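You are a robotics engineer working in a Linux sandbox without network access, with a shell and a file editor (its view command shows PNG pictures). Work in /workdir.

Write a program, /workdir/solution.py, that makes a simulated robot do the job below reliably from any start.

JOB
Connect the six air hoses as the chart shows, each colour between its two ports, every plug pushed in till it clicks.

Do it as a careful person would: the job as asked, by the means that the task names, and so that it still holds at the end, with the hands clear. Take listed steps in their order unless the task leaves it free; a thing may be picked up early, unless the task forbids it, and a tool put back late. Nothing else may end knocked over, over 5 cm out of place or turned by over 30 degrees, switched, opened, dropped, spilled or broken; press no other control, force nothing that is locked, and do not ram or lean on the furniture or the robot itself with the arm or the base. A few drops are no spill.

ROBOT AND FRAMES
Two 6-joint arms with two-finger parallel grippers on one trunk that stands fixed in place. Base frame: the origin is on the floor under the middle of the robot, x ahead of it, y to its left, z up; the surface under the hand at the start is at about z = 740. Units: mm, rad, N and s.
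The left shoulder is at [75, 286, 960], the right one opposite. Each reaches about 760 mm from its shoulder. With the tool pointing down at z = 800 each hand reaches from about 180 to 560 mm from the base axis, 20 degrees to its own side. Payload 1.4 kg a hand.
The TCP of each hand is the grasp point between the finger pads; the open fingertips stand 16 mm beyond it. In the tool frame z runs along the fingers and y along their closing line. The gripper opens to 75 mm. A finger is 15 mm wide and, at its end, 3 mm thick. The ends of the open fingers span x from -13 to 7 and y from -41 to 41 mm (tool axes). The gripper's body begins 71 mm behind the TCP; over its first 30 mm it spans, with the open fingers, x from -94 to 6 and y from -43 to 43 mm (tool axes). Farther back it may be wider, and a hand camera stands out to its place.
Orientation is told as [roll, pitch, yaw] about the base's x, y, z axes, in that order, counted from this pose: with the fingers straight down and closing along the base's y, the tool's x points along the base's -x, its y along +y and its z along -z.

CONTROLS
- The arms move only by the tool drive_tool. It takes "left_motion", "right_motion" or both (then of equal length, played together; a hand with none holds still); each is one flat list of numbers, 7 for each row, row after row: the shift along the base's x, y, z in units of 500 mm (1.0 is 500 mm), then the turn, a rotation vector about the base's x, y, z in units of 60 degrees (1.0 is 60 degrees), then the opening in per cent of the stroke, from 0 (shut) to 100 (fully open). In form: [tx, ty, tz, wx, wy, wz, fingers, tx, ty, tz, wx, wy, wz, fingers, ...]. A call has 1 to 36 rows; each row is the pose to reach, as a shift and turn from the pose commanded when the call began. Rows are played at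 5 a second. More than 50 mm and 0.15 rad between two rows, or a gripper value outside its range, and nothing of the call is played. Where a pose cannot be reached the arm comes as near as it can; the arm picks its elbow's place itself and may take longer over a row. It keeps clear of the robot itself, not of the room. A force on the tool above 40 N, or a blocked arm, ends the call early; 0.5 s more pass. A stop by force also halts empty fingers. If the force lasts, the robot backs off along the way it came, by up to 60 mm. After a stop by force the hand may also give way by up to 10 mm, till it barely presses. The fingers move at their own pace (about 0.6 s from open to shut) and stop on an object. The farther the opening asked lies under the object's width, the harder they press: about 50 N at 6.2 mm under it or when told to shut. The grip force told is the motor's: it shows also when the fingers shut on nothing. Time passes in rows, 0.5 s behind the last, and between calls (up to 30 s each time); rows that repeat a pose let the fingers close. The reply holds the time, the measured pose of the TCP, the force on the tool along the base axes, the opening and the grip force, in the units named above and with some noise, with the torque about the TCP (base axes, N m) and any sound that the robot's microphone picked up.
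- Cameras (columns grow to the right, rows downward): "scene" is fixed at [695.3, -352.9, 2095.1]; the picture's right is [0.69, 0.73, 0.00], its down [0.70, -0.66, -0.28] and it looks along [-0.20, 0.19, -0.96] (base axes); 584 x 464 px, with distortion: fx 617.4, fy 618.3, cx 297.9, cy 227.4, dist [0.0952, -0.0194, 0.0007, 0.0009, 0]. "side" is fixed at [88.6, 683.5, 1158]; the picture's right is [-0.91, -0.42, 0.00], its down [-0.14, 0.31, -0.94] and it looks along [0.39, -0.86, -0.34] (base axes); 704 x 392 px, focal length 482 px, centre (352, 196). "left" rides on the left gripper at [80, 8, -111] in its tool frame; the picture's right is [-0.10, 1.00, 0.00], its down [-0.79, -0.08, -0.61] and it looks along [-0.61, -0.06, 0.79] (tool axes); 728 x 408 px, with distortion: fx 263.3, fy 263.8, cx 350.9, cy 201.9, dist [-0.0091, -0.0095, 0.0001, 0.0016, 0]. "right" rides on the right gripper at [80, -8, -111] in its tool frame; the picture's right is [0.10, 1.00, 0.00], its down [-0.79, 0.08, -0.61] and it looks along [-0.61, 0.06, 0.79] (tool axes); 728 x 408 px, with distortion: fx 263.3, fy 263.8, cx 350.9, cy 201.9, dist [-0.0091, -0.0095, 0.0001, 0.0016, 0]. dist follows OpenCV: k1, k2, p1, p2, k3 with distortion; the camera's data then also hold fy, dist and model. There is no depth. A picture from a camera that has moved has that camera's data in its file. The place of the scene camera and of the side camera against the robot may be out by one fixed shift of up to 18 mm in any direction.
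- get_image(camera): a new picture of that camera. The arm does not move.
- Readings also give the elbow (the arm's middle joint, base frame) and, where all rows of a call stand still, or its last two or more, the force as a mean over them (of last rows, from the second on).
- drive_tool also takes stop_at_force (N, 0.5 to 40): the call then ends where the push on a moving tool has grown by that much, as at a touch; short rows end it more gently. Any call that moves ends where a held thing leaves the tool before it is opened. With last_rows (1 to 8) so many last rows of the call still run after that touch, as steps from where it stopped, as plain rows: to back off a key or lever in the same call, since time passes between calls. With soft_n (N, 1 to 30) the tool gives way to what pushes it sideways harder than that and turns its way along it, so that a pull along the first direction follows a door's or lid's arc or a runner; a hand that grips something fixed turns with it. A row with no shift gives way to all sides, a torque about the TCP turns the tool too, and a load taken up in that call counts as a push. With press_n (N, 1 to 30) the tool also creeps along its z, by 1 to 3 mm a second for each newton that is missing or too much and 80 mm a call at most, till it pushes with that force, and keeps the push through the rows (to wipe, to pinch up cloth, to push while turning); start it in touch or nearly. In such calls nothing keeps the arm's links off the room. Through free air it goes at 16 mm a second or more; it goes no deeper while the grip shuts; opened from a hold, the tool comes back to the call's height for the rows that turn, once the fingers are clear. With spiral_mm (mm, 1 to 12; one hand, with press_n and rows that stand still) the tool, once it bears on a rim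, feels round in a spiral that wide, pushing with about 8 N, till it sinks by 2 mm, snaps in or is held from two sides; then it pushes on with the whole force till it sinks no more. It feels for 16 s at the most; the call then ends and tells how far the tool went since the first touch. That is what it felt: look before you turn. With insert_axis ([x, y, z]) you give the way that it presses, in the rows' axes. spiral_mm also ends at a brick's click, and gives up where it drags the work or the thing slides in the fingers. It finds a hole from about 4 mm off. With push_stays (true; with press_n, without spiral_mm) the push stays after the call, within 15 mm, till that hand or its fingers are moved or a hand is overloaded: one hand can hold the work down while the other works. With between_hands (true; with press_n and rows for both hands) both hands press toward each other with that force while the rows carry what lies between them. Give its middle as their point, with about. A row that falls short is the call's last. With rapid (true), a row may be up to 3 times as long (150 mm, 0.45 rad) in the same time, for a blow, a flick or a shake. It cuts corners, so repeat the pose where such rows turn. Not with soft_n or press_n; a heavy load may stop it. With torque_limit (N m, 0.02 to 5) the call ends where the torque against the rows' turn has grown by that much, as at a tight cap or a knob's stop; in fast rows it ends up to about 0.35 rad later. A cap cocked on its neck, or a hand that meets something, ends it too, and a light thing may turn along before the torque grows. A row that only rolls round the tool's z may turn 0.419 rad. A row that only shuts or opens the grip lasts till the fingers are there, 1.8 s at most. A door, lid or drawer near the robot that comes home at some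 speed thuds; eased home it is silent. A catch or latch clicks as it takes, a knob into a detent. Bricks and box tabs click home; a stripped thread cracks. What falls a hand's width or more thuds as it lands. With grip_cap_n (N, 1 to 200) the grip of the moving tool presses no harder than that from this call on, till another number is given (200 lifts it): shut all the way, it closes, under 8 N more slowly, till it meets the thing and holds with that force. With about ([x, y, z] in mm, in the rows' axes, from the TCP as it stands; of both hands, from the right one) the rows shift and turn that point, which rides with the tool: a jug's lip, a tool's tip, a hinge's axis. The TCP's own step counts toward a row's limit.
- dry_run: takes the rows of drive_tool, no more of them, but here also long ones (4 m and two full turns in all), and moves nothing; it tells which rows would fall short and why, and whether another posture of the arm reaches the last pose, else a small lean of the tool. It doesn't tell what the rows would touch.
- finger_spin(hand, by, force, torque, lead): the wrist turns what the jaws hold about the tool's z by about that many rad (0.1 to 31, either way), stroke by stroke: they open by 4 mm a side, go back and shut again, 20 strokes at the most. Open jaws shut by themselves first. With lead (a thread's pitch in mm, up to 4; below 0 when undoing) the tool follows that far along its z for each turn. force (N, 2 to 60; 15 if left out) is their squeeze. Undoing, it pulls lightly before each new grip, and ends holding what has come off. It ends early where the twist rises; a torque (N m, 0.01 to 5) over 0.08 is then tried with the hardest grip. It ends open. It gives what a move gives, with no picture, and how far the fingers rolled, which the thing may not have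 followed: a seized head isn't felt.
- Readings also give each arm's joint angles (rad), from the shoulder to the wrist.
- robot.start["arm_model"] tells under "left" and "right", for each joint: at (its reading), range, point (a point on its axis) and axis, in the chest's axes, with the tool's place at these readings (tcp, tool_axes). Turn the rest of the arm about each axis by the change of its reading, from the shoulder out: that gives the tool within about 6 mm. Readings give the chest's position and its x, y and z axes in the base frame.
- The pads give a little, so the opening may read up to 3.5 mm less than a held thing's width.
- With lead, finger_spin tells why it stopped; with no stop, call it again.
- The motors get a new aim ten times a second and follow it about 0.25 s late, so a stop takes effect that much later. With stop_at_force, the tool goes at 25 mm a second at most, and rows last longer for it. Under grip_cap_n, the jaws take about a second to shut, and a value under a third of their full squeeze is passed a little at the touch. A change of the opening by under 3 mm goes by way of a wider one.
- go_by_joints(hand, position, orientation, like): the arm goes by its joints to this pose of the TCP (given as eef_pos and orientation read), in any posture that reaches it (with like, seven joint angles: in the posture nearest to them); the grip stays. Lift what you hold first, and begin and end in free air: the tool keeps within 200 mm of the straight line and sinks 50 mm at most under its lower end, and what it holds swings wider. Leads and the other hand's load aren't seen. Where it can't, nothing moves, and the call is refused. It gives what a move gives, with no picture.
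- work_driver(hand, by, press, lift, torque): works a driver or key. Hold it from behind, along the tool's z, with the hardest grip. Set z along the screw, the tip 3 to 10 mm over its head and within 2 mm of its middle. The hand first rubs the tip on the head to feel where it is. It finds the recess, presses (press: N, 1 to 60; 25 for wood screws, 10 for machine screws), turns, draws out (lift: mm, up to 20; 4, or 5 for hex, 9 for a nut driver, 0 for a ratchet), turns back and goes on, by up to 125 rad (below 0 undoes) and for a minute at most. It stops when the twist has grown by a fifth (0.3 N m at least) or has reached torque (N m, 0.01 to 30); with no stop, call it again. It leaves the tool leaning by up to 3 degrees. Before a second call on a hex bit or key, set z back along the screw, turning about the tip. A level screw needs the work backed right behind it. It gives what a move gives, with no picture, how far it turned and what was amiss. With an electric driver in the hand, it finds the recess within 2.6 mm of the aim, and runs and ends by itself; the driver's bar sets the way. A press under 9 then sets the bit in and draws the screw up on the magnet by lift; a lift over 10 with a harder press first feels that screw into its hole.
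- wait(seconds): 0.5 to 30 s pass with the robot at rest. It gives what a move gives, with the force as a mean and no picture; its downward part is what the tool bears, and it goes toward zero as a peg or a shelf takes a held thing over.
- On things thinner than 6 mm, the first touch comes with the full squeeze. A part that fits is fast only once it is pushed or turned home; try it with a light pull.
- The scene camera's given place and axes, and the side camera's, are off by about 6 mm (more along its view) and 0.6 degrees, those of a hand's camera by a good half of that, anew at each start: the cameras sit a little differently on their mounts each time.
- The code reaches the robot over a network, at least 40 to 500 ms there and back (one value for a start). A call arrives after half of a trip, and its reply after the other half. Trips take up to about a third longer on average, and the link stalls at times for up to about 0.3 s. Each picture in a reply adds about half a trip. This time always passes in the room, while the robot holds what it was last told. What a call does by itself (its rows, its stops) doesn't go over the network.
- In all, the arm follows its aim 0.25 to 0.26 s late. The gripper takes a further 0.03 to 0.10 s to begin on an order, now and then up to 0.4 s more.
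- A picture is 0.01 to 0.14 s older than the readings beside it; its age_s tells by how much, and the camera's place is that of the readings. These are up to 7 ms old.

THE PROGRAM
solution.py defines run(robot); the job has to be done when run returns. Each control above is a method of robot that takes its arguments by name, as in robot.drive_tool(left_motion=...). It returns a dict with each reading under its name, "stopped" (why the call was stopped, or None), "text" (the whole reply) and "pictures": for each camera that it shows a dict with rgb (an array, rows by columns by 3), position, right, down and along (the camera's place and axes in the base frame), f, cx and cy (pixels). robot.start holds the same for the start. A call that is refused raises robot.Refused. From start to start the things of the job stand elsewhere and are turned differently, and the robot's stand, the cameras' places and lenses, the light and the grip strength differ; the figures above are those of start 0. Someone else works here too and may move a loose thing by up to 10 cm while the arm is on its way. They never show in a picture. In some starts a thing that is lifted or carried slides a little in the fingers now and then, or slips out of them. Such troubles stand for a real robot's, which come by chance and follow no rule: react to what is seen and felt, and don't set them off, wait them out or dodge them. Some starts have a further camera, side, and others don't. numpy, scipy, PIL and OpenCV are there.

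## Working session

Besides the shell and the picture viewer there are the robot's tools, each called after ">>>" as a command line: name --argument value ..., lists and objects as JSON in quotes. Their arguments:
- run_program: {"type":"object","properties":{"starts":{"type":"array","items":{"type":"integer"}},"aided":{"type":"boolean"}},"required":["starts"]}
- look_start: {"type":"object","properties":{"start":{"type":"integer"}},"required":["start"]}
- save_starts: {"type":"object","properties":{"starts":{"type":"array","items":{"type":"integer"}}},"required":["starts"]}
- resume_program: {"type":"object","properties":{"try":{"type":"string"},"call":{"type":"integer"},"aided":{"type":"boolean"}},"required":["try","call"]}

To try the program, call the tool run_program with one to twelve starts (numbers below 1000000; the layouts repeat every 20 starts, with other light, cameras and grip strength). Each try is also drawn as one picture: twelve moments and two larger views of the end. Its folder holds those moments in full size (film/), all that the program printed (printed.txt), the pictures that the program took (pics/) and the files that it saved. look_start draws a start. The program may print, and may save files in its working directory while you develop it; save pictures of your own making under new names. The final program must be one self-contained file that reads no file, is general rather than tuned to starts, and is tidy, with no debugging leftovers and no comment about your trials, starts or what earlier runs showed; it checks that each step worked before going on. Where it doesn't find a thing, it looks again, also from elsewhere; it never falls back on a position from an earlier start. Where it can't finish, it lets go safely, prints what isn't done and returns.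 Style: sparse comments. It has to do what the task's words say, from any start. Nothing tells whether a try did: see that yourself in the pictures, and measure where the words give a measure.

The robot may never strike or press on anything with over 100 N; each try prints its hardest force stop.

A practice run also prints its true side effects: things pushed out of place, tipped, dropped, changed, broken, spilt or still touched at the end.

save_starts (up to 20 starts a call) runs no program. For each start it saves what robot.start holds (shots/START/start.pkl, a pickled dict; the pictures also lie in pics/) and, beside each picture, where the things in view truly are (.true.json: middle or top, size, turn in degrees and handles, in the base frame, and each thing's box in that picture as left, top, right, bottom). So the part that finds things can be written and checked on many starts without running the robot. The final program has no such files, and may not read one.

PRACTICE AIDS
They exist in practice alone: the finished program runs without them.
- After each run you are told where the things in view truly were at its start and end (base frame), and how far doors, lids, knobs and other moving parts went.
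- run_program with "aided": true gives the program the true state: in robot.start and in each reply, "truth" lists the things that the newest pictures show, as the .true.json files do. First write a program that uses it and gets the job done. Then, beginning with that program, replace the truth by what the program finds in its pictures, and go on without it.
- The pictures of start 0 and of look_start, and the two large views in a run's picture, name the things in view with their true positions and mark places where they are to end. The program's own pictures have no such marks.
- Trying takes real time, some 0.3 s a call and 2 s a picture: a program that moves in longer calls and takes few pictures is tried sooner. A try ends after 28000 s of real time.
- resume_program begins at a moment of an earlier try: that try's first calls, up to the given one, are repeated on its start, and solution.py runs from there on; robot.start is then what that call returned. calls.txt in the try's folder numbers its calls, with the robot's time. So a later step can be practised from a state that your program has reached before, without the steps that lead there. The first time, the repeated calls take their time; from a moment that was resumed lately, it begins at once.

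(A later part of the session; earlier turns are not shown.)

```bash
cd /workdir && for f in $(ls src/*.py | head -3); do echo "#### $f"; cat $f; done
```

```text
#### src/a_geom.py
"""Connects six air hoses. Places are in the rack frame: the origin is on the table under the
middle of the valve block's face, with x into the face, y to the left and z up (mm)."""
from itertools import permutations

import cv2
import numpy as np
from scipy import ndimage
from scipy.optimize import least_squares
from scipy.spatial.transform import Rotation

PORTS = {'AIR': 300, 'OUT': 235, 'IN': 155, 'P': 90, 'A': 54, 'B': 18, 'C': -18, 'D': -54, 'V': -90,
         'SHUT': -155, 'OPEN': -235, 'FEED': -300}
CHART = [('red', 'P', 'AIR'), ('blue', 'A', 'OUT'), ('black', 'B', 'IN'),
         ('blue', 'C', 'OPEN'), ('black', 'D', 'SHUT'), ('yellow', 'V', 'FEED')]
PARTNER = {port: other for _, *ports in CHART for port, other in permutations(ports)}
PORT_Z, HOLE_Z = 43.5, 45.
RADIUS, BODY, NOSE, TAIL = 7., 15., 27., 21.
DOWN = np.diag([-1., 1., -1.])
EX, EY, EZ = np.eye(3)


def rot(vector):
    return Rotation.from_rotvec(vector).as_matrix()


def turn_of(matrix):
    return Rotation.from_matrix(matrix).as_rotvec()


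def unit(vector):
    return vector / np.linalg.norm(vector, axis=-1, keepdims=True)


def skew(v):
    return np.array([[0, -v[2], v[1]], [v[2], 0, -v[0]], [-v[1], v[0], 0]])


def peak(score):
    """Value, column and row of a map's maximum, to a fraction of a cell; None at the rim."""
    _, value, _, (u, v) = cv2.minMaxLoc(score)
    if not (0 < u < score.shape[1] - 1 and 0 < v < score.shape[0] - 1):
        return None
    return value, u + vertex(*score[v, u - 1:u + 2]), v + vertex(*score[v - 1:v + 2, u])


def vertex(a, b, c):
    return float((a - c) / (2 * min(a - 2 * b + c, -1e-9)))


class View:
    """A picture with its camera's place p and axes R (columns: right, down, along)."""

    def __init__(self, picture):
        self.rgb = picture['rgb'].astype(np.float32)
        self.p = np.array(picture['position'], float)
        u, _, vt = np.linalg.svd(np.array([picture[k] for k in ('right', 'down', 'along')], float).T)
        self.R = u @ vt
        self.K = np.array([[picture['f'], 0, picture['cx']], [0, picture.get('fy', picture['f']), picture['cy']],
                           [0, 0, 1.]])
        self.dist = np.array(picture.get('dist', np.zeros(5)), float)

    def pixels(self, q):
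        depth = np.maximum(q[..., 2], 1e-3)
        x, y = q[..., 0] / depth, q[..., 1] / depth
        k1, k2, p1, p2, k3 = self.dist
        r2 = np.minimum(x * x + y * y, 3.2)
        gain = 1 + r2 * (k1 + r2 * (k2 + r2 * k3))
        far = np.where(r2 < 3.2, 1., 0.)
        u = x * gain + far * (2 * p1 * x * y + p2 * (r2 + 2 * x * x))
        v = y * gain + far * (p1 * (r2 + 2 * y * y) + 2 * p2 * x * y)
        return np.stack([self.K[0, 0] * u + self.K[0, 2], self.K[1, 1] * v + self.K[1, 2]], -1)

    def project(self, points):
        return self.pixels((np.asarray(points, float) - self.p) @ self.R)

    def rays(self, uv):
        flat = cv2.undistortPoints(np.asarray(uv, float).reshape(-1, 1, 2), self.K, self.dist).reshape(-1, 2)
        return np.c_[flat, np.ones(len(flat))] @ self.R.T

    def inside(self, uv, margin=0):
        h, w = self.rgb.shape[:2]
        return (uv[..., 0] > margin) & (uv[..., 0] < w - 1 - margin) & (uv[..., 1] > margin) & (uv[..., 1] < h - 1 - margin)

    def sample(self, uv, image=None):
        image = self.rgb if image is None else image
        flat = np.clip(uv, -50, 2000).astype(np.float32).reshape(-1, 2)
        grid = np.pad(flat, ((0, -len(flat) % 256), (0, 0))).reshape(-1, 256, 2)
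        out = cv2.remap(image, grid, None, cv2.INTER_LINEAR)
        return out.reshape((-1,) + image.shape[2:])[:len(flat)].reshape(uv.shape[:-1] + image.shape[2:])

    def grid(self, corner, across, down, width, height):
        u, v = np.meshgrid(np.arange(width), np.arange(height))
        return self.project(np.asarray(corner, float) + u[..., None] * across + v[..., None] * down)

    def face(self, y, z, half_w, half_h, scale, x=0.):
        """The upright plane at x round (y, z), seen square on, with scale cells to the mm."""
        return self.sample(self.grid([x, y + half_w, z + half_h], -EY / scale, -EZ / scale,
                                     int(2 * half_w * scale) + 1, int(2 * half_h * scale) + 1))
#### src/b_rack.py


GREY, BLUE, GREEN, YELLOW = (105, 103, 92), (35, 75, 120), (40, 85, 45), (165, 142, 20)
BLOCKS = [('SUPPLY', 300, 50, 47, GREY), ('PUSHER', 195, 112, 53, BLUE), ('VALVES', 0, 220, 53, GREY),
          ('GATE', -195, 112, 34.5, GREEN), ('VACUUM', -300, 50, 47.5, YELLOW)]
LETTERING = {'AIR': (23, 9), 'OUT': (26, 8.6), 'IN': (12.3, 9), 'P': (7.7, 9), 'A': (9.2, 9), 'B': (8.3, 9),
             'C': (9, 9.2), 'D': (8.5, 9), 'V': (9, 9), 'SHUT': (25.5, 7), 'OPEN': (25.7, 7), 'FEED': (25.5, 7.4)}
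LABEL_Z, PLATE_Z = PORT_Z + 21, PORT_Z - 27.2
DOT_X, DOT_Z, FOOT_X = 19.3, 97.3, -5.


def paint_rack():
    """The rack's front at 4 cells to the mm, from y = 340 and z = 90."""
    y, z = np.meshgrid(340 - np.arange(2721) / 4, 90 - np.arange(361) / 4)
    front = np.zeros(y.shape + (3,), np.float32) + 90

    def box(yc, zc, w, h):
        return (abs(y - yc) <= w / 2) & (abs(z - zc) <= h / 2)

    def write(text, yc, zc, w, h, colour):
        ink = np.zeros((140, 110 * len(text)), np.uint8)
        cv2.putText(ink, text, (10, 115), cv2.FONT_HERSHEY_SIMPLEX, 4, 255, 16)
        left, top, cols, rows = cv2.boundingRect(ink)
        area = box(yc, zc, w, h)
        ink = cv2.resize(ink[top:top + rows, left:left + cols], (area.any(0).sum(), area.any(1).sum()),
                         interpolation=cv2.INTER_AREA).reshape(-1, 1) / 255
        front[area] = front[area] * (1 - ink) + ink * colour

    for name, yc, width, plate, colour in BLOCKS:
        front[box(yc, 40, width, 68)] = colour
        front[box(yc, PLATE_Z, plate, 11.5)] = 28
        write(name, yc, PLATE_Z, plate - 5, 7.3, 105)
    for name, yc in PORTS.items():
        front[box(yc, LABEL_Z, 30, 13.2)] = (120, 117, 106) if len(name) == 1 else (135, 132, 120)
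        write(name, yc, LABEL_Z, *LETTERING[name], 25)
        radius = np.hypot(y - yc, z - PORT_Z)
        front[(radius > 7.7) & (radius < 10.5)] = (140, 112, 50)
        front[radius < 4] = 42
    return cv2.GaussianBlur(front, (0, 0), 2.6)


class Rack:
    """Finds where a hand camera stands from the rings, labels, valve dots and feet of the rack."""

    def __init__(self):
        front = paint_rack()
        spots = [(name, y, PORT_Z, 12, 12) for name, y in PORTS.items()]
        spots += [(None, y, LABEL_Z, *((8, 6) if len(name) == 1 else (15, 8))) for name, y in PORTS.items()]
        spots += [(None, y, PLATE_Z, int(plate / 2) + 2, 8) for _, y, _, plate, _ in BLOCKS]
        self.marks = []
        for port, y, z, w, h in spots:
            patch = cv2.getRectSubPix(front, (8 * w + 1, 8 * h + 1), ((340 - y) * 4., (90 - z) * 4.))
            self.marks.append((port, y, z, w, h, {1: patch[::4, ::4].copy(), 2: patch[::2, ::2].copy()}))
        self.filled = set()

    def visible(self):
        return [m for m in self.marks if m[0] not in self.filled]

    def bareness(self, views, port):
        """How well the port's ring and hole show where a seated plug would hide them; None if out of sight."""
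        _, yc, zc, w, h, patch = next(mark for mark in self.marks if mark[0] == port)
        y, z = np.meshgrid(np.arange(w, -w - .1, -.5), np.arange(h, -h - .1, -.5) + zc - HOLE_Z)
        matches = []
        for view in views:
            uv = view.project([[0, yc + 9, zc], [0, yc - 9, zc], [0, yc, zc - 10]])
            if view.placed and abs(view.p[1] - yc) < 260 and view.inside(uv, 4).all() and view.sample(uv, view.free).min() > .9:
                lean = (view.p[1:] - [yc, HOLE_Z]) / view.p[0]
                hidden = np.min([np.hypot(y - x * lean[0], z - x * lean[1]) for x in range(1, 28, 2)], 0) < RADIUS - 1.5
                seen, drawn = (a[hidden] - a[hidden].mean(0) for a in (view.face(yc, zc, w, h, 2), patch[2]))
                matches.append((seen * drawn).sum() / np.sqrt(((seen ** 2 + 9).sum()) * (drawn ** 2).sum()))
        return max(matches, default=None)

    def vote(self, view, reach):
        """Shifts and rolls the camera to where most marks match; reach is how far off it may be."""
        side, up = int(reach) + 8, int(min(reach, 45)) + 8
        scales = np.arange(.84, 1.2, .04) if reach > 60 else np.arange(.96, 1.05, .04) if reach > 15 else [1.]
        rolls = np.arange(-.09, .1, .03) if reach > 60 else [-.03, 0., .03] if reach > 15 else [0.]
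        pad_w, pad_h = (110, 55) if reach > 60 else (25, 15) if reach > 15 else (0, 0)
        maps = []
        for _, y, z, w, h, patch in self.visible():
            if abs(y - view.p[1]) < 300 + reach:
                seen = view.face(y, z, w + side + pad_w, h + up + pad_h, 1)
                score = cv2.matchTemplate(seen + np.random.rand(*seen.shape).astype(np.float32), patch[1],
                                          cv2.TM_CCOEFF_NORMED)
                score = np.clip(score - .45, 0, 1)
                maps.append((y - view.p[1], z - PORT_Z, cv2.GaussianBlur(cv2.dilate(score, np.ones((5, 7))), (0, 0), 1.5)))
        best = (0, 0, 0, 1, 0)
        for scale in scales:
            for roll in rolls:
                total = np.zeros((2 * up + 1, 2 * side + 1), np.float32)
                for y, z, score in maps:
                    u = int(np.clip(round(pad_w - (scale - 1) * y + roll * z), 0, 2 * pad_w))
                    v = int(np.clip(round(pad_h - (scale - 1) * z - roll * y), 0, 2 * pad_h))
                    total += score[v:v + 2 * up + 1, u:u + 2 * side + 1]
                _, value, _, (u, v) = cv2.minMaxLoc(total)
                best = max(best, (value, side - u, up - v, scale, roll))
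        value, dy, dz, scale, roll = best
        if value > .5:
            seen = np.array([0, view.p[1] + dy, PORT_Z + dz])
            back = rot(-roll * EX)
            view.p = np.array([0, view.p[1], PORT_Z]) + back @ (view.p - seen) / scale
            view.R = back @ view.R

    def measure(self, view, reach):
        """Marks found within reach of where they should show: points, pixels and weights."""
        found = []
        for port, y, z, w, h, patch in self.visible():
            corners = view.project([[0, y + w, z], [0, y - w, z]])
            if not view.inside(corners, 2).all() or np.linalg.norm(corners[0] - corners[1]) < .9 * w:
                continue
            hit = peak(cv2.matchTemplate(view.face(y, z, w + reach, h + reach, 2), patch[2], cv2.TM_CCOEFF_NORMED))
            if hit and hit[0] > .62:
                weight = (5 if port else 2.5) * min(1, .3 + (hit[0] - .62) * 3.5)
                found.append(([0, y, z], view.project([0, y + reach - hit[1] / 2, z + reach - hit[2] / 2]),
                              np.eye(2) * weight))
        if reach > 4:
            return found
        orange = cv2.GaussianBlur(view.rgb[..., 0] - 1.3 * view.rgb[..., 1], (0, 0), 1)
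        for name, y in PORTS.items():
            uv = view.project([DOT_X, y, DOT_Z])
            if len(name) == 1 and view.inside(uv, 7):
                u, v = np.round(uv).astype(int)
                hit = peak(orange[v - 5:v + 6, u - 5:u + 6].copy())
                if hit and hit[0] > 12:
                    found.append(([DOT_X, y, DOT_Z], [u - 5 + hit[1], v - 5 + hit[2]], np.eye(2) * 2.5))
        for y in (300, 225, 165, 80, 27, -27, -80, -165, -225, -300):
            ends = view.project([[FOOT_X, y + 12, 0], [FOOT_X, y - 12, 0]])
            if not view.inside(ends, 6).all():
                continue
            strip = np.median(view.face(y, 0, 12, 5, 2, FOOT_X).sum(2), 1)
            slope = ndimage.gaussian_filter1d(strip, 1, order=1)
            k = 3 + np.argmax(slope[3:-3])
            if strip[-3] > 1.8 * strip[2:6].min() + 10 and slope[k] >= slope[k - 1:k + 2].max():
                along = unit(ends[0] - ends[1])
                found.append(([FOOT_X, y, 0], view.project([FOOT_X, y, 5 - (k + vertex(*slope[k - 1:k + 2])) / 2]),
                              np.array([[along[1], -along[0]], [0, 0]]) * 2.5))
        return found

    def locate(self, view, spread, reach):
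        """Corrects the view's pose, given its covariance (shift, turn); gives the picture's information."""
        p0, R0 = view.p.copy(), view.R.copy()
        prior = np.linalg.cholesky(np.linalg.inv(spread)).T
        self.vote(view, reach)
        change = np.r_[view.p - p0, turn_of(view.R @ R0.T)]
        for window in (9, 6, 3, 3) if reach > 15 else (5, 3):
            found = self.measure(view, window)
            if len(found) < 2:
                break
            points, seen, weights = (np.array(a, float) for a in zip(*found))

            def misses(d):
                return np.einsum('nij,nj->ni', weights, view.pixels((points - p0 - d[:3]) @ rot(d[3:]) @ R0) - seen)

            for soft in (6, 2):
                gain = 1 / np.sqrt(1 + (misses(change) ** 2).sum(1, keepdims=True) / (soft * window / 2) ** 2)
                change = least_squares(lambda d: np.r_[(misses(d) * gain).ravel(), prior @ d], change, method='lm').x
            good = np.linalg.norm(misses(change), axis=1) < 3.5
            view.p, view.R = p0 + change[:3], rot(change[3:]) @ R0
        else:
            if good.sum() >= (15 if reach > 60 else 10 if reach > 15 else 5) and good.mean() > .5:
                fit = least_squares(lambda d: np.r_[misses(d)[good].ravel(), prior @ d], change, method='lm')
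                view.p, view.R = p0 + fit.x[:3], rot(fit.x[3:]) @ R0
                view.marks = points[good], seen[good], weights[good]
                return fit.jac[:-6].T @ fit.jac[:-6]
        view.p, view.R, view.marks = p0, R0, None
        return None
#### src/c_sight.py


COLOURS = ('red', 'blue', 'black', 'yellow')
FINGER_TIP = np.array([6., 1.6, 15.5])
FINGER = [np.array([[7, 0, 16], [7, 3, 16], [-9, 0, 16], [-9, 3, 16], [7, 0, -15], [7, 8.5, -15], [-32, 0, -15]]),
          np.array([[7, 0, -15], [7, 8.5, -15], [-32, 0, -15], [7, 0, -50], [7, 23, -50], [-58, 0, -48]]),
          np.array([[7, 0, -50], [7, 23, -50], [-58, 0, -48], [-94, 0, -56], [7, 25, -80], [7, 0, -80], [-94, 25, -80]])]


def finger_tips(view, mount):
    """Sides (+1, -1) and pixels of the fingertips that show clearly against a light ground."""
    tips = []
    for side in (1, -1):
        corner = view.p + view.axes @ ([FINGER_TIP[0], side * view.width / 2 + 12, -2] - mount)
        across, down = -view.axes[:, 1] / 5, view.axes[:, 2] / 5
        light = view.sample(view.grid(corner, across, down, 121, 161)).max(2)
        dark, ground = np.percentile(light, 3), np.median(light[-40:])
        parts, _ = ndimage.label(light < (dark + ground) / 2)
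        top = np.bincount(parts[10, 25:96], minlength=2)[1:]
        if ground < 1.5 * dark or not top.any():
            continue
        finger = parts == top.argmax() + 1
        row = np.flatnonzero(finger.sum(1) >= 4).max()
        if 25 < row < 150 and 2.2 < finger[row - 9:row - 3].sum() / 30 < 4.2:
            column = np.nonzero(finger[row - 6:row + 1])[1].mean()
            tips.append((side, view.project(corner + column * across + (row + .5) * down)))
    return tips


def paint_colours(view):
    """Adds maps of each hose colour, of brass, and of what the fingers leave free."""
    free = np.ones(view.rgb.shape[:2], np.uint8)
    for side in (1, -1):
        for part in FINGER:
            uv = view.project(view.tcp + ((part + [0, view.width / 2, 0]) * [1, side, 1]) @ view.axes.T)
            cv2.fillConvexPoly(free, cv2.convexHull(np.round(uv).astype(np.int32)), 0)
    view.free = cv2.erode(free, np.ones((4, 4))).astype(np.float32)
    smooth = cv2.GaussianBlur(view.rgb, (0, 0), .7)
    uv = view.grid([-15, 480, 0], -8 * EY, -6 * EX, 121, 40)
    table = view.sample(uv, smooth)[view.inside(uv) & (view.sample(uv, view.free) > .9)]
    table = table[table.min(1) > .55 * table.max(1)]
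    if len(table) < 20:
        table = smooth.reshape(-1, 3)
    table = np.median(table[table.sum(1) >= np.median(table.sum(1))], 0)
    r, g, b = np.moveaxis(smooth / table, 2, 0)
    ground = cv2.morphologyEx(cv2.resize(np.minimum(r, b), None, fx=.25, fy=.25, interpolation=cv2.INTER_AREA),
                              cv2.MORPH_CLOSE, np.ones((15, 15)))
    ground = cv2.resize(cv2.GaussianBlur(np.clip(ground, .55, 1.15), (0, 0), 2), r.shape[::-1])
    maps = {'red': (r - np.maximum(g, b)) / (r + .1), 'blue': (b - r) / (b + .1),
            'yellow': (np.minimum(r, g) - b) / (g + .1)}
    maps = {k: np.clip((m - .12) / .42, 0, 1) for k, m in maps.items()}
    maps['brass'] = np.clip(((np.minimum(r, 1.25 * g) - b) / (r + .1) - .1) / .33, 0, 1)
    tinted = np.maximum.reduce([maps['red'], maps['blue'], maps['brass']])
    maps['black'] = np.clip((.68 - np.maximum.reduce([r, g, b]) / ground) / .28, 0, 1) * (1 - tinted)
    maps['light'] = g / ground
    for colour in COLOURS:
        maps['not ' + colour] = np.maximum.reduce([maps[other] for other in COLOURS if other != colour])
    view.maps = {k: m.astype(np.float32) for k, m in maps.items()}
    return view


def heading(yaw, tilt=0.):
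    return np.stack(np.broadcast_arrays(np.cos(yaw) * np.cos(tilt), np.sin(yaw) * np.cos(tilt), np.sin(tilt)), -1)


def plug_probes():
    """Rows of: along, sideways, shift by the slant of view, part (body, brass, collar), wanted, weight."""
    rows = [(s, w, 0, 0, 1, 1.) for s in (-8, -2, 4, 10) for w in (-5.3, 0, 5.3)]
    rows += [(s, w, 0, 0, 0, 1.) for s in (-10, -3, 4, 11) for w in (-8.7, 8.7)]
    for w in (-4.5, 0, 4.5):
        bulge = np.sqrt(RADIUS ** 2 - w * w)
        rows += [(BODY - 1.8, w, bulge, 0, 1, 1.), (-BODY + 1.8, w, 4.5 if w == 0 else 0, 0, 1, .7)]
    rows += [(BODY + 3, w, 5, 0, 0, 1.5) for w in (-5.5, 5.5)]
    rows += [(BODY + 2, 0, RADIUS, 1, 1, 2.5), (NOSE - 2, 0, 1, 1, 1, 2.5), (NOSE + 3, 0, 2, 1, 0, 1.5)]
    rows += [(-BODY - 2.5, w, 3, 2, 0, 1.5) for w in (-1.3, 1.3)]
    rows += [(s, 0, 0, 0, 1, 1.2) for s in (-TAIL - 3, -TAIL - 8)]
    rows += [(-TAIL - 2, w, -4, 0, 0, 1.) for w in (-6, 6)]
    return np.array(rows, float).T


PROBES, TILT_BIAS = plug_probes(), .045


def plug_fit(view, colour, poses, excuse):
    """Evidence and weight of evidence for plugs at poses (x, y, z of the body's middle, yaw, tilt).
    Parts behind hoses of other colours are excused by the given share."""
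    along, sideways, slant, part, wanted, weight = PROBES
    axis = heading(poses[:, 3], poses[:, 4] - TILT_BIAS)
    ray = unit(poses[:, :3] - view.p)
    side = np.cross(axis, ray)
    sine = np.maximum(np.linalg.norm(side, axis=1, keepdims=True), .3)
    lean = (axis * ray).sum(1, keepdims=True) / sine
    reach = along + slant * np.maximum(lean, 0)
    uv = view.project(poses[:, None, :3] + reach[..., None] * axis[:, None] + sideways[:, None] * (side / sine)[:, None])
    value = view.sample(uv, view.maps[colour])
    value[:, part == 1] = view.sample(uv[:, part == 1], view.maps['brass'])
    weights = weight * view.sample(uv, view.free) * view.inside(uv)
    weights[:, (part == 1) & (wanted == 1)] *= np.clip((2.3 - lean) / .8, 0, 1)
    if excuse:
        weights *= 1 - excuse * wanted * view.sample(uv, view.maps['not ' + colour]) * (1 - value)
    return (weights * np.where(wanted, 2 * value - 1, 1 - 2 * value)).sum(1), weights.sum(1)


def plug_score(views, colour, poses, excuse=0.):
    fits = np.array([plug_fit(view, colour, poses, excuse) for view in views])
    return fits[:, 0].sum(0) / (fits[:, 1].sum(0) + 6)


class Plug:
    def __init__(self, colour, pose, score=1.):
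        pose = np.array(pose, float)
        if pose[2] < RADIUS + 1 and abs(pose[4]) < .1:
            pose[2], pose[4] = RADIUS, 0
        self.colour, self.pose, self.score = colour, pose, score
        self.p, self.axis = pose[:3], heading(pose[3], pose[4])

    def at(self, along):
        return self.p + np.multiply.outer(along, self.axis)


def seated(port):
    return Plug(next(line[0] for line in CHART if port in line), [-BODY - .5, PORTS[port], HOLE_Z, 0, 0])


def fit_plug(views, colour, pose, spread, excuse=.4):
    """The best plug near the given pose; spread tells how far each of its numbers may be off."""
    draw = np.random.default_rng(0)
    mean, shape = np.array(pose, float), np.diag(spread) * .8
    for _ in range(7):
        poses = mean + draw.normal(size=(260, 5)) @ shape
        poses[:, 2] = np.maximum(poses[:, 2], RADIUS - .7)
        cost = .004 * (((poses - pose) / spread) ** 2).sum(1)
        cost += .004 * np.maximum(RADIUS - 1 - poses[:, 2] + BODY * abs(poses[:, 4]), 0) ** 2
        cost += .03 * np.tanh((poses[:, 2] - RADIUS) / 4) ** 2 + .03 * np.tanh(poses[:, 4] / .15) ** 2
        best = poses[np.argsort(cost - plug_score(views, colour, poses, excuse))[:30]]
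        mean = best.mean(0)
        shape = np.linalg.cholesky(1.6 * np.cov(best.T) + 1e-3 * np.diag(spread) ** 2).T
    return Plug(colour, mean, plug_score(views, colour, mean[None], excuse)[0])


def find_plugs(views, colours=COLOURS):
    """Loose plugs on the table before the rack, best first."""
    plugs = []
    disc = cv2.getStructuringElement(cv2.MORPH_ELLIPSE, (5, 5)).astype(np.float32)
    yaws = np.radians(np.arange(-180, 180, 12))
    for colour in colours:
        starts = []
        for view in views:
            uv = view.grid([-14, view.p[1] + 380, RADIUS], -2 * EY, -2 * EX, 381, 116)
            thick = cv2.filter2D(view.sample(uv, view.maps[colour] * view.free), -1, disc / disc.sum())
            bare = cv2.blur(view.sample(uv, (view.maps['light'] > .75).astype(np.float32)), (25, 25))
            rows, columns = np.nonzero((thick > .8) & (bare > .2) & (abs(view.p[1] + 380 - 2 * np.arange(381)) < 500))
            if not len(rows):
                continue
            poses = np.zeros((len(rows), len(yaws), 5))
            poses[..., 0], poses[..., 1] = (-14 - 2 * rows)[:, None], (view.p[1] + 380 - 2 * columns)[:, None]
            poses[..., 2], poses[..., 3] = RADIUS, yaws
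            poses = poses.reshape(-1, 5)
            scores = np.concatenate([plug_score([view], colour, poses[k:k + 2000]) for k in range(0, len(poses), 2000)])
            for _ in range(8):
                k = scores.argmax()
                if scores[k] < .38:
                    break
                starts.append((scores[k], view, poses[k]))
                scores[(np.linalg.norm(poses[:, :2] - poses[k, :2], axis=1) < 12) & (np.cos(poses[:, 3] - poses[k, 3]) > .6)] = -1
        found = []
        for _, view, pose in sorted(starts, key=lambda s: -s[0]):
            raised = np.tile(pose, (20, 1))
            raised[:, :3] += np.outer(np.arange(20) * 2.5, (view.p - pose[:3]) / (view.p[2] - RADIUS))
            pose = raised[np.argmax(plug_score(views, colour, raised) - .004 * np.arange(20))]
            if not any(np.linalg.norm(p.p - pose[:3]) < 5 and p.axis @ heading(pose[3]) > .9 for p in found):
                found.append(fit_plug(views, colour, pose, [3, 3, 3, .15, .1 + (pose[2] - RADIUS) / 150]))
        plugs += found
    kept = []
    for plug in sorted(plugs, key=lambda p: -p.score):
        if plug.score > .35 and not any(p.colour == plug.colour and np.linalg.norm(p.p - plug.p) < 11.5 for p in kept):
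            kept.append(plug)
    return kept
```

```bash
cd /workdir && for f in src/c_trace.py src/d_hand.py; do echo "#### $f"; cat $f; done
```

```text
#### src/c_trace.py


HOSE, STEP = 350., 5.


def hose_match(views, colour, points, yaws):
    """How well each point shows a thin hose of this colour, or another that may hide it; at most 1."""
    side = 6 * heading(yaws + np.pi / 2)
    match, weight = .12, .3
    for view in views:
        uv = view.project([points, points + side, points - side])
        core, *flanks = view.sample(uv, view.maps[colour])
        hidden = view.sample(uv[0], view.maps['not ' + colour]) * (1 - core)
        sight = view.sample(uv[0], view.free) * view.inside(uv[0])
        match, weight = match + sight * (core + .45 * hidden - .5 * np.minimum(*flanks)), weight + sight
    return match / weight


def trace(views, plug, length):
    """Beam search along the plug's hose; per step the places (x, y, z, yaw), their costs and parents."""
    bends, rises = (a.ravel() for a in np.meshgrid(np.radians([0, -8, 8, -18, 18, -32, 32]), [0, -1.8, 1.8]))
    effort = 2.2 * bends ** 2 + .04 * abs(rises)
    beam, cost, lately = np.r_[plug.at(-TAIL), plug.pose[3] + np.pi][None], np.zeros(1), np.zeros(1)
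    steps = [(beam, cost, None)]
    for _ in range(int(length / STEP)):
        parent = np.repeat(np.arange(len(beam)), len(bends))
        yaw = (beam[:, 3:] + bends).ravel()
        points = beam[parent, :3] + STEP * heading(yaw)
        points[:, 2] = np.clip((beam[:, 2:3] + rises).ravel(), 3, 75)
        miss = 1 - hose_match(views, plug.colour, points, yaw)
        total, lately = (cost[:, None] + effort).ravel() + miss + 3 * (points[:, 0] > -2), .75 * lately[parent] + miss
        order = np.argsort(total + 3 * lately)
        cells = np.round(np.c_[points[order] / [2.5, 2.5, 3.6], yaw[order] / .25]).astype(int) @ [1, 500, 250000, 25000000]
        keep = order[np.sort(np.unique(cells, return_index=True)[1])[:520]]
        keep = keep[np.argsort(total[keep])]
        beam, cost, lately = np.c_[points[keep], yaw[keep]], total[keep], lately[keep]
        steps.append((beam, cost, parent[keep]))
    return steps


def course(steps, index=0):
    """The places along one traced way, from the plug on."""
    places = []
    for beam, _, parent in steps[::-1]:
        places.append(beam[index])
        index = None if parent is None else parent[index]
    return np.array(places[::-1])


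def link_cost(steps, other):
    """Mean cost of the best traced way that ends in the other plug, with its step and place in the beam."""
    best = (np.inf, 0, 0)
    for k in range(int(.9 * HOSE / STEP), len(steps)):
        beam, cost, _ = steps[k]
        miss = np.linalg.norm((beam[:, :3] - other.at(-TAIL)) * [1, 1, .5], axis=1) / STEP
        total = (cost + 2.2 * miss + 4 * (1 - np.cos(beam[:, 3] - other.pose[3]))) / k + ((k * STEP - HOSE) / 70) ** 2
        best = min(best, (total.min(), k, total.argmin()))
    return best
#### src/d_hand.py


RACK_GUESS = np.array([525., 0, 740])
STROKE, TRUNK_X = 75., 168.
CAMERA_BACK = np.array([[104, -35, -111], [104, 35, -111]])
STIFFNESS = np.array([240, 240, 240, 26, 15, 15]) * 1e3
SLACK = np.array([.8, .8, 1.3, .002, .004, .002])


def attitude(pitch, yaw=0., roll=0.):
    """Tool axes with the fingers leaning forward by pitch; degrees."""
    return rot(np.radians(yaw) * EZ) @ rot(np.radians(roll) * EX) @ rot(-np.radians(pitch) * EY) @ DOWN


class Arm:
    """The chain of one arm's joints, in the base frame."""

    def __init__(self, model, chest):
        self.turning = [any(axis) for axis in model['axis']]
        self.axes, self.pivots, self.rest, self.limits = (np.array(model[k], float)[self.turning]
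                                                          for k in ('axis', 'point', 'at', 'range'))
        self.tcp, self.tool_axes, self.chest = np.array(model['tcp']), np.array(model['tool_axes']).T, np.array(chest)

    def chain(self, angles):
        """The tool's place and axes, and its shift and turn for a turn of each joint."""
        R, t, axes, pivots = np.eye(3), self.chest, [], []
        for axis, pivot, step in zip(self.axes, self.pivots, rot(self.axes * (angles - self.rest)[:, None])):
            axes.append(R @ axis)
            pivots.append(R @ pivot + t)
            R = R @ step
            t = pivots[-1] - R @ pivot
        p = R @ self.tcp + t
        return p, R @ self.tool_axes, np.c_[np.cross(axes, p - pivots), axes].T

    def solve(self, angles, shift, turn):
        """Joint angles that shift and turn the tool so from the given ones, and by how much they miss."""
        p, R, J = self.chain(angles)
        goal, weight = (p + shift, turn @ R), np.r_[1, 1, 1, 200, 200, 200]
        for _ in range(40):
            miss = np.r_[goal[0] - p, turn_of(goal[1] @ R.T)] * weight
            if np.linalg.norm(miss) < .1:
                break
            A = J * weight[:, None]
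            step = np.linalg.solve(A.T @ A + 200 * np.eye(6), A.T @ miss)
            angles = np.clip(angles + step * min(1, .3 / abs(step).max()), *(self.limits + [.05, -.05]).T)
            p, R, J = self.chain(angles)
        return angles, np.linalg.norm(miss)


class Hand:
    """One arm with its camera. A Kalman filter learns from each picture how far its readings are off."""

    def __init__(self, robot, side, rack):
        self.robot, self.side, self.rack = robot, side, rack
        self.sign = 1 if side == 'left' else -1
        self.reply = robot.start
        self.arm = Arm(robot.start['arm_model'][side], robot.start['chest position'])
        self.aim = self.read()
        self.opening = STROKE
        self.snapped = self.popped = False
        view = View(robot.start['pictures'][side])
        self.told_mount = self.aim[1].T @ (view.p - self.aim[0])
        self.mount_axes = self.aim[1].T @ view.R
        self.mount = self.told_mount.copy()
        # rack origin, joint offsets, sag, camera seat (shift, turn) and the slack of the present pose
        self.error = np.zeros(24)
        self.spread = np.diag(np.r_[40, 120, 3, [.025] * 6, [.02] * 3, [3.] * 3, [.006] * 3, SLACK] ** 2)
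        self.seen_from = self.aim[0]
        self.lost = True

    def read(self):
        return (np.array(self.reply[self.side + '_eef_pos'], float),
                Rotation.from_euler('xyz', self.reply[self.side + '_orientation']).as_matrix() @ DOWN)

    @property
    def angles(self):
        return np.array(self.reply[self.side + '_joint angles'], float)[self.arm.turning]

    @property
    def width(self):
        return self.reply[self.side + '_gripper_width']

    @property
    def force(self):
        return np.array(self.reply[self.side + '_contact_force'], float)

    def slopes(self, angles):
        """How the camera's shift and turn depend on the error terms."""
        _, R, J = self.arm.chain(angles)
        J[:3] -= skew(R @ self.told_mount) @ J[3:]
        return np.c_[np.eye(6)[:, :3], J, (J * -J[2] / 300)[:, 1:4], np.kron(np.eye(2), R), np.eye(6)]

    def true_pose(self, p, R, angles):
        d = self.slopes(angles) @ self.error
        axes = rot(d[3:]) @ R
        return p + R @ self.told_mount - RACK_GUESS + d[:3] - axes @ self.mount, axes

    def pose(self):
        """Where the tool truly is, as well as that is known."""
        return self.true_pose(*self.read(), self.angles)

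    def reading_for(self, p, R):
        """The reading at which the tool would truly have this pose, and by how much the arm falls short."""
        (aim_p, aim_R), angles, short = self.read(), self.angles, 0.
        for last in (False, True):
            true_p, true_R = self.true_pose(aim_p, aim_R, angles)
            aim_p, aim_R = aim_p + p - true_p, R @ true_R.T @ aim_R
            if not last:
                angles, short = self.arm.solve(angles, p - true_p, R @ true_R.T)
        return (aim_p, aim_R), short

    def reaches(self, p, R, spare=8.):
        outward = unit((p + RACK_GUESS - self.arm.pivots[1] - self.arm.chest) * [1, 1, 0])
        (aim, axes), short = self.reading_for(p + spare * outward, R)
        camera = aim - spare * outward + CAMERA_BACK @ axes.T
        return short < 1 and ((camera[:, 0] > TRUNK_X) | (abs(camera[:, 1]) > 280)).all()

    def loosen(self, share):
        keep = np.r_[np.ones(18), np.full(6, np.sqrt(1 - share))]
        self.error *= keep
        self.spread = self.spread * np.outer(keep, keep) + np.diag(np.r_[np.zeros(18), share * SLACK ** 2])

    def look(self):
        """A picture, placed in the rack frame, with the tool's pose as tcp and axes."""
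        view = View(self.robot.get_image(camera=self.side)['pictures'][self.side])
        here = self.read()[0]
        self.loosen(min(1, .15 + np.linalg.norm(here - self.seen_from) / 100))
        self.seen_from = here
        J = self.slopes(self.angles)
        d, doubt = J @ self.error, J @ self.spread @ J.T
        p0, R0 = view.p, view.R = view.p - RACK_GUESS + d[:3], rot(d[3:]) @ view.R
        rough = np.sqrt(doubt[3:, 3:].trace()) > .012
        known = self.rack.locate(view, doubt, 190 if self.lost else 25 if rough else 4)
        if known is None and not self.lost and not rough:
            known = self.rack.locate(view, doubt, 25)
        if known is not None:
            gain = self.spread @ J.T @ np.linalg.inv(doubt)
            self.error += gain @ np.r_[view.p - p0, turn_of(view.R @ R0.T)]
            self.spread -= gain @ (doubt - np.linalg.inv(np.linalg.inv(doubt) + known)) @ gain.T
            self.lost = False
        view.placed = known is not None
        view.axes = view.R @ self.mount_axes.T
        view.tcp = view.p - view.axes @ self.mount
        view.width = self.width
        return paint_colours(view)

    def drive(self, aims, opening=None, step=40., hold=0, **options):
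        """Plays rows through the aims, which are poses in the readings' terms; False if it was stopped."""
        if opening is not None:
            self.opening = opening
        path, (p0, R0) = [], self.aim
        for p, R in aims:
            turn = turn_of(R @ R0.T)
            count = max(1, int(np.ceil(max(np.linalg.norm(p - p0) / step, np.linalg.norm(turn) / .13))))
            path += [(p0 + (p - p0) * k / count, rot(turn * k / count) @ R0) for k in range(1, count + 1)]
            p0, R0 = p, R
        path += path[-1:] * hold
        for first in range(0, len(path), 36):
            rows = [np.r_[(p - self.aim[0]) / 500, turn_of(R @ self.aim[1].T) * 3 / np.pi, self.opening / STROKE * 100]
                    for p, R in path[first:first + 36]]
            self.reply = self.robot.drive_tool(**{self.side + '_motion': np.ravel(rows).tolist()}, **options)
            self.aim = path[first + len(rows) - 1]
            heard = ' '.join(line for line in self.reply['text'].splitlines() if line.startswith('heard'))
            self.snapped |= 'snap' in heard or 'click' in heard
            self.popped |= 'pop' in heard
            if self.reply['stopped']:
                self.aim = self.read()
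                return False
        return True

    def lag(self):
        p, R = self.read()
        return np.r_[self.aim[0] - p, turn_of(self.aim[1] @ R.T)]

    def go(self, *poses, **options):
        return self.drive([self.reading_for(p, R)[0] for p, R in poses], **options)

    def fly(self, *poses, **options):
        """Goes through free air, where a large lag can only mean that the aim was lost track of."""
        for _ in range(3):
            arrived = self.go(*poses, **options)
            if arrived and np.linalg.norm(self.lag() * [1, 1, 1, 200, 200, 200]) < 10:
                return True
            self.aim, poses = self.read(), poses[-1:]
        return False

    def steered(self, p, R):
        """The aim that brings the tool to a near pose if it goes on trailing as it does now."""
        true_p, true_R = self.pose()
        return self.aim[0] + p - true_p, R @ true_R.T @ self.aim[1]

    def steer(self, p, R, step=6., **options):
        return self.drive([self.steered(p, R)], step=step, **options)

    def shift(self, by, **options):
        return self.drive([(self.aim[0] + by, self.aim[1])], **options)

    def grip(self, opening):
        return self.drive([self.aim], opening=opening, hold=1)

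    def loaded(self, aim, force, at):
        """The aim that keeps the soft arm at the given one while a point of the tool pushes with force."""
        _, R, J = self.arm.chain(self.angles)
        give = J @ (J.T @ np.r_[force, np.cross(R @ at, force)] / STIFFNESS)
        return aim[0] + give[:3], rot(give[3:]) @ aim[1]

    def gauge_fingers(self, views):
        """Finds the camera's seat on the hand from where the fingertips show."""
        tips = [(view, side, uv) for view in views for side, uv in finger_tips(view, self.mount)]
        if len(tips) < 3 or np.ptp([side * view.width / 2 for view, side, _ in tips]) < 50:
            return False

        def misses(mount):
            return np.ravel([view.pixels(((FINGER_TIP + [0, view.width / 2, 0]) * [1, side, 1] - mount) @ self.mount_axes) - uv
                             for view, side, uv in tips])

        fit = least_squares(lambda m: np.r_[misses(m), (m - self.told_mount) / 15], self.mount, loss='soft_l1', f_scale=.4)
        if np.sort(abs(misses(fit.x)))[max(5, len(tips) * 3 // 2 - 1)] > 1.:
            return False
        self.mount = fit.x
        return True
```

```bash
cd /workdir && cat src/e_plan.py
```

```text
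PITCH, RISE = 28., 15.7
CORNER = np.array([6., 0, 15.5])
BLADE_Z, BLADE_FRONT, BLADE_THICK = [-56, -48, -15, 16], [-94, -58, -32, -9], [25, 23, 8.5, 3]


def mesh(*axes):
    return np.stack(np.meshgrid(*axes, indexing='ij'), -1)


def blade_points(opening):
    """Points in the tool frame that fill the open fingers and the gap between them."""
    points = []
    for z in (14.5, 10, 5, 0, -6, -12, -18, -25, -32, -39):
        for x in np.arange(6, np.interp(z, BLADE_Z, BLADE_FRONT) - 1, -5):
            points += [(x, side * y, z) for side in (1, -1)
                       for y in np.arange(opening / 2 + np.interp(z, BLADE_Z, BLADE_THICK) - .5, 1, -2.5)]
    return np.array(points)


def hull_points(opening):
    """Points on the outside of the fingers, the gripper's body and its camera (tool frame)."""
    z = np.linspace(16, -56, 19)
    half = opening / 2 + np.interp(z, BLADE_Z, BLADE_THICK)
    points = [np.c_[np.interp(z, BLADE_Z, BLADE_FRONT), side * half * share, z] for side in (1, -1) for share in (1, .5)]
    points += [np.c_[np.full(19, 7), side * half, z] for side in (1, -1)]
    points += [mesh(np.linspace(-94, 6, 6), np.linspace(-45, 45, 7), [-71]), mesh([60, 82, 104], [-30, 0, 30], [-88])]
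    return np.vstack([part.reshape(-1, 3) for part in points])


BLADES = {opening: blade_points(opening) for opening in (18, 21, 24)}
HULLS = {opening: hull_points(opening) for opening in (0, 18, 21, 24)}


def intrusion(points, filled):
    """How deep the points come into the table, the rack or the plugs in its ports."""
    x, y, z = np.moveaxis(points, -1, 0)
    top = np.where(abs(y) < 115, 99, np.where(abs(abs(y) - 300) < 25, 120, 0))
    depth = [-z - 1, np.minimum.reduce([x + 8, 332 - abs(y), 8 - z]), np.minimum.reduce([x + 3, 328 - abs(y), 77 - z]),
             np.minimum(x - 6, top - z)]
    stub = np.interp(x, [-66, -43, -37], [0, 2, 8])
    depth += [np.minimum(stub, RADIUS + 1.5 - np.hypot(y - PORTS[port], z - HOLE_Z)) for port in filled]
    return np.maximum(np.max(depth, (0, -1)), 0)


def rest_pose(port, x, y):
    """How the loose end of a hose in this port settles when let go at (x, y): the bow springs open."""
    way = np.sign(PORTS[PARTNER[port]] - PORTS[port])
    aside = np.maximum((y - PORTS[port]) * way, np.interp(-x, [25, 42, 62, 90, 130, 170], [50, 88, 113, 128, 148, 160]))
    yaw = way * np.radians(.2 * aside - .36 * x - 20)
    return np.stack(np.broadcast_arrays(x, PORTS[port] + way * aside, RADIUS, yaw, 0), -1)


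def landing(plug, port):
    """Where the other end of a loose hose is drawn to when this plug goes into the port."""
    way = np.sign(PORTS[PARTNER[port]] - PORTS[port])
    x, y, _ = plug.p + 60 * way * heading(plug.pose[3] + np.pi / 2)
    return rest_pose(port, min(-25, x * np.clip(.3 + .0045 * way * (y - PORTS[port]), .3, 1)), y)


def nearness(poses, points, reach):
    """For plugs at the poses, how near each point is to where the fingers would take them; at most 1."""
    grip = (poses[..., :3] - 8 * heading(poses[..., 3]))[..., None, :2]
    return np.exp(-(np.linalg.norm(grip - points[:, :2], axis=-1) / reach) ** 2)


def hindrance(poses, line):
    """How much the line's hose, once connected, is in the way of plugs at the poses. It is stiff near its ports."""
    a, b = PORTS[line[1]], PORTS[line[2]]
    middle, size = np.array([-36, (a + b) / 2]), np.array([195 - .36 * abs(a - b), abs(a - b) / 2])
    bow = np.vstack([[-15, a], middle + size * heading(np.linspace(.5, 1.5, 31) * np.pi)[:, :2], [-15, b]])
    enclosed = np.linalg.norm((poses[..., :2] - middle) / size, axis=-1) < 1
    return (nearness(poses, bow, 26) * np.interp(bow[:, 0], [-110, -50], [2.5, 8])).max(-1) + enclosed


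class Scene:
    """Pictures of one moment, and the loose plugs in them with their hoses."""

    def __init__(self, views, filled, colours=COLOURS):
        self.views, self.filled, self.traces, self.ways = views, set(filled), {}, {}
        self.seated = {port: seated(port) for port in filled}
        found = [plug for plug in find_plugs(views, colours)
                 if plug.score > .42 and self.is_loose(plug) and self.traced(plug)[12][1][0] < 9]
        self.plugs = [plug for plug in found if plug.score > .6 or not any(
            self.lies_on(plug, other) and (other.score > plug.score or not self.lies_on(other, plug)) for other in found)]

    def lies_on(self, plug, other):
        """Whether what looks like a plug is only a piece of the other plug or of its hose."""
        way = self.way(other)[:24]
        along = abs(np.cos(way[:, 3] - plug.pose[3])) > .85
        return plug.colour == other.colour and (along & (np.linalg.norm(way[:, :3] - plug.p, axis=1) < 8)).any()

    def is_loose(self, plug):
        return all(np.linalg.norm(plug.p - other.p) > 13 for other in self.seated.values())

    def traced(self, plug):
        if plug not in self.traces:
            self.traces[plug] = trace(self.views, plug, 1.1 * HOSE)
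        return self.traces[plug]

    def way(self, plug):
        """Places (x, y, z, yaw) along the plug's hose, from the plug on."""
        if plug not in self.ways:
            self.ways[plug] = course(self.traced(plug)[:int(.95 * HOSE / STEP)])
        return self.ways[plug]

    def is_left(self, plug):
        """Whether the plug is the left one of its hose, laid as a plain U that opens to the rack."""
        yaws = self.way(plug)[:int(.8 * HOSE / STEP), 3]
        return yaws[-1] > yaws[0]

    def link(self, plug, other):
        """The doubt that both plugs are on one hose, traced from either end, and its way from the first."""
        (cost, step, index), back = link_cost(self.traced(plug), other), link_cost(self.traced(other), plug)
        way = (course(self.traced(plug)[:step + 1], index) if cost < back[0] else
               course(self.traced(other)[:back[1] + 1], back[2])[::-1] + [0, 0, 0, np.pi])
        return min(cost, back[0]) + max(0, .55 - min(plug.score, other.score)), way

    def mate(self, port, before):
        """The loose end of the hose in this port and how doubtful it is; plugs that lie as before are less likely."""
        plug = self.seated[port]
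        loose = [other for other in self.plugs if other.colour == plug.colour]
        ends = loose + [other for other in self.seated.values() if other.colour == plug.colour and other is not plug]
        doubts = np.array([self.link(other, plug)[0] for other in loose] + [np.inf])
        if len(ends) == 3 and loose:
            rest = np.array([min(self.link(*(end for end in ends if end is not other))[0], .8) for other in loose])
            doubts[:-1] += rest - rest.min()
        doubts[:-1] += [.12 * any(np.linalg.norm(other.p - old.p) < 3.5 for old in before) for other in loose]
        if doubts.min() > .4:
            end = course(self.traced(plug)[:int(HOSE / STEP) + 1])[-1]
            guess = np.r_[end[:2] + TAIL * heading(end[3])[:2], max(end[2], RADIUS), end[3], 0]
            loose.append(fit_plug(self.views, plug.colour, guess, [9, 9, 4, .3, .15]))
            if self.is_loose(loose[-1]) and all(np.linalg.norm(loose[-1].p - other.p) > 8 for other in loose[:-1]):
                doubts[-1] = self.link(loose[-1], plug)[0] + .1
        if np.isinf(doubts.min()):
            return np.inf, None
        other = loose[doubts.argmin()]
        if doubts.min() < .6 or other not in self.plugs:
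            self.ways[other] = self.link(other, plug)[1]
        return doubts.min(), other

    def clutter(self, points, plug, length=150.):
        """For each point, how surely a hose or plug is there, apart from this plug and a length of its hose."""
        shape, points = points.shape[:-1], points.reshape(-1, 3)
        own = np.vstack([plug.at(np.array([NOSE, BODY])), self.way(plug)[:int(length / STEP), :3]])
        seen, least = np.zeros((len(COLOURS), len(points))), np.ones((len(COLOURS), len(points)))
        for view in self.views:
            scale = view.K[0, 0] / max((plug.p - view.p) @ view.R[:, 2], 100)
            line = np.round(np.clip(view.project(own), -1e4, 1e4)).astype(np.int32)
            mask = np.zeros(view.free.shape, np.uint8)
            cv2.polylines(mask, [line], False, 1, int(scale * 7 + 2))
            cv2.polylines(mask, [line[1:3]], False, 1, int(scale * 15 + 2))
            uv = view.project(points)
            sight = view.sample(uv, view.free) * view.inside(uv)
            clear = sight * (1 - view.sample(uv, mask.astype(np.float32)))
            ground_x = view.p[0] + (points[:, 0] - view.p[0]) * view.p[2] / np.maximum(view.p[2] - points[:, 2], 1)
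            for k, colour in enumerate(COLOURS):
                value = view.sample(uv, view.maps[colour])
                valid = clear if colour in (plug.colour, 'black') else sight
                least[k] = np.minimum(least[k], np.maximum(value, 1 - valid))
                seen[k] = np.maximum(seen[k], value * valid * ((ground_x < -9) | (colour == 'red')))
        return np.clip(np.minimum(seen, least).max(0) * 2 - .6, 0, 1).reshape(shape)

    def cover(self, plug, part, along, aside):
        """A map round the part of what lies or hangs higher than it."""
        column = mesh(along, aside, np.arange(RADIUS + 7, 58 - min(part.p[2], 30), 4))
        return self.clutter(part.p + column @ rot(-part.pose[3] * EZ), plug).max(2)

    def way_out(self, plug, grasp):
        """The level shift that draws the gripped part out from under other hoses and off the rack."""
        part, along, aside = grasp.part, np.arange(-87, 49, 3.), np.arange(-60, 61, 3.)
        cover = cv2.blur(self.cover(plug, part, along, aside), (9, 19))[9:-9, 4:-4].ravel()
        shifts = mesh(along - 18, aside, [0])[9:-9, 4:-4].reshape(-1, 3)
        costs = 45 * cover + np.linalg.norm(shifts + (18 if part.score else 45) * EX, axis=1) / 14
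        shifts = shifts @ rot(-part.pose[3] * EZ)
        x = grasp.p[0] + shifts[:, 0]
        costs += (x + 75).clip(0) / 2 + (-210 - x).clip(0) / 10 + (-shifts @ grasp.entry).clip(0) / 150
        return shifts[costs.argmin()]

    def entries(self, plug, part, port):
        """Places beside a part where shut fingers can come down, as level offsets, and their costs."""
        along, aside = np.arange(-57, 49, 3.), np.arange(-45, 46, 3.)
        cover = self.cover(plug, part, along, aside)
        cover = .6 * cv2.blur(cover, (5, 7)) + .4 * cv2.blur(cover, (7, 9))
        offsets = mesh(along + 3, aside, [0])[4:-4:2, 3:-3:2].reshape(-1, 3)
        costs = 22 * cover[4:-4:2, 3:-3:2].ravel() + np.linalg.norm(offsets, axis=1) / 14 + offsets[:, 0].clip(0) / 40
        offsets = offsets @ rot(-part.pose[3] * EZ)
        return offsets, costs + (offsets[:, 1] * np.sign(part.p[1] - PORTS[port])).clip(0) / 40

    def rated(self, plug, port, grasps):
        """The grasps with the best entry and the cost of each, cheapest first."""
        points = [grasp.p + BLADES[grasp.opening] @ grasp.R.T for grasp in grasps]
        cells, index = np.unique(np.round(np.vstack(points) / 1.5), axis=0, return_inverse=True)
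        met = np.split(self.clutter(cells * 1.5, plug)[index.ravel()], np.cumsum([len(p) for p in points]))
        entries = {part: self.entries(plug, part, port) for part in {grasp.part for grasp in grasps}}
        for grasp, hits, places in zip(grasps, met, points):
            firmness = (np.interp(places[:, 2] - grasp.part.p[2], [8, 20], [1, .03])
                        + np.interp(places[:, 0], [-95, -50], [0, .15]))
            grasp.met = (hits * firmness).sum()
            grasp.hit = intrusion(grasp.p + np.vstack([HULLS[grasp.opening], HULLS[0]]) @ grasp.R.T, self.filled)
            offsets, costs = entries[grasp.part]
            best = np.argsort(costs)[:30]
            hulls = grasp.p + RISE * EZ + offsets[best, None] + HULLS[0] @ grasp.R.T
            costs = costs[best] + 4 * intrusion(hulls, self.filled)
            grasp.entry = offsets[best[costs.argmin()]]
            grasp.way_in = costs.min()  # dbg
            grasp.cost += grasp.met + 7 * grasp.hit + costs.min()
        return sorted(grasps, key=lambda grasp: grasp.cost)

    def plug_grasps(self, plug, port):
        """Grasps with which the plug can be pushed home."""
        return self.rated(plug, port, [
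            Grasp(plug, along, pitch, roll, opening, aside, .3 * (along < -10) + .6 * (pitch > PITCH) + abs(roll) / 12 + extra)
            for along in (-10, -13) for pitch in (PITCH, 34) for roll in (0, -14, 14)
            for opening, aside, extra in ((24, 0, 0), (18, 0, .4), (21, 3, .8), (21, -3, .8))])

    def holds(self, plug, port):
        """Grasps on the plug or on its hose with which it can be laid elsewhere."""
        way = self.way(plug)
        parts = [(plug, along, max(0, .5 - plug.score) * 30) for along in (-10, -2)]
        for k in range(4, min(24, len(way) - 2), 2):
            chord = way[k - 2] - way[k + 2]
            part = Plug(plug.colour, [*way[k, :3], np.arctan2(chord[1], chord[0]), 0], 0.)
            parts.append((part, -7, 1 + k / 6 + 4 * abs(np.sin(chord[3])) + max(0, part.p[2] - 22) / 2))
        return self.rated(plug, port, [Grasp(part, along, pitch, 0, 21, 0, cost + (pitch > 12) * .5, turned)
                                       for part, along, cost in parts for pitch in (12, PITCH) for turned in (False, True)])

    def spots(self, plug, port, behind):
        """Poses for laying the plug down in the clear before its port, held so far behind it; best first."""
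        low, high = np.sort([PORTS[port], plug.p[1]]) + [-100, 100]
        corner = np.array([-250, low - 60])
        cover = self.clutter(mesh(np.arange(-250, 0, 4), np.arange(low - 60, high + 60, 4), np.arange(3, 56, 4)), plug, 250)
        cover = np.maximum(cover[..., :5].max(2), .5 * cover.max(2))
        xs, ys = np.arange(-170, -62, 12), np.arange(low, high, 12)
        if PARTNER[port] in self.filled:
            spots = rest_pose(PARTNER[port], xs[:, None], ys).reshape(-1, 5)
        else:
            spots = mesh(xs, ys, [RADIUS], np.radians(np.arange(-90, 91, 30)), [0]).reshape(-1, 5)
        room = mesh(np.arange(-40 - behind, 33, 4), np.arange(-18, 19, 4), [0]).reshape(-1, 3)
        places = spots[:, None, :2] + (room @ rot(-spots[:, 3:4] * EZ))[..., :2]
        covered = ndimage.map_coordinates(cover, np.moveaxis((places - corner) / 4, 2, 0), order=1)
        costs = (40 * np.average(covered, 1, np.interp(room[:, 0], [-50, -25], [.4, 1])) + 1.5 * abs(spots[:, 3])
                 + np.hypot(spots[:, 0] + 105, spots[:, 1] - PORTS[port]) / 60
                 + np.linalg.norm(spots[:, :2] - plug.p[:2], axis=1) / 160 + self.hindered(spots))
        return spots[np.argsort(costs)]

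    def hindered(self, poses):
        return sum(hindrance(poses, line) for line in CHART if self.filled >= set(line[1:]))


class Grasp:
    """The tool's pose on a plug or a piece of hose: where along it the fingertips come, and how the tool leans."""

    def __init__(self, part, along, pitch, roll, opening, aside, cost, turned=False):
        self.along, self.pitch, self.roll, self.opening, self.aside = along, pitch, roll, opening, aside
        self.cost, self.turned = cost, turned
        self.entry = self.exit = np.zeros(3)
        self.put_on(part)

    def put_on(self, part):
        self.part = part
        frame = rot(part.pose[3] * EZ) @ rot(-part.pose[4] * EY) @ rot(np.pi * self.turned * EZ)
        self.R = frame @ attitude(self.pitch, 0, self.roll)
        corner = part.p + frame @ rot(np.radians(self.roll) * EX) @ [self.along, self.aside, -6.2]
        lowest = corner[2] - abs(self.R[2, 1]) * (self.opening / 2 + 1.5)
        self.p = corner - self.R @ CORNER - self.R[:, 2] * max(0, .3 - lowest)

    def laying(self, plug, spot):
        """The tool's pose that brings the plug, held so, to the spot."""
        turn = rot((spot[3] - plug.pose[3]) * EZ)
        place = spot[:2] + (turn @ (self.part.p - plug.p))[:2]
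        part = Plug(plug.colour, [*place, RADIUS + 1.5, self.part.pose[3] + spot[3] - plug.pose[3], 0])
        laid = Grasp(part, self.along, self.pitch, 0, self.opening, 0, 0, self.turned)
        return laid.p, laid.R
```

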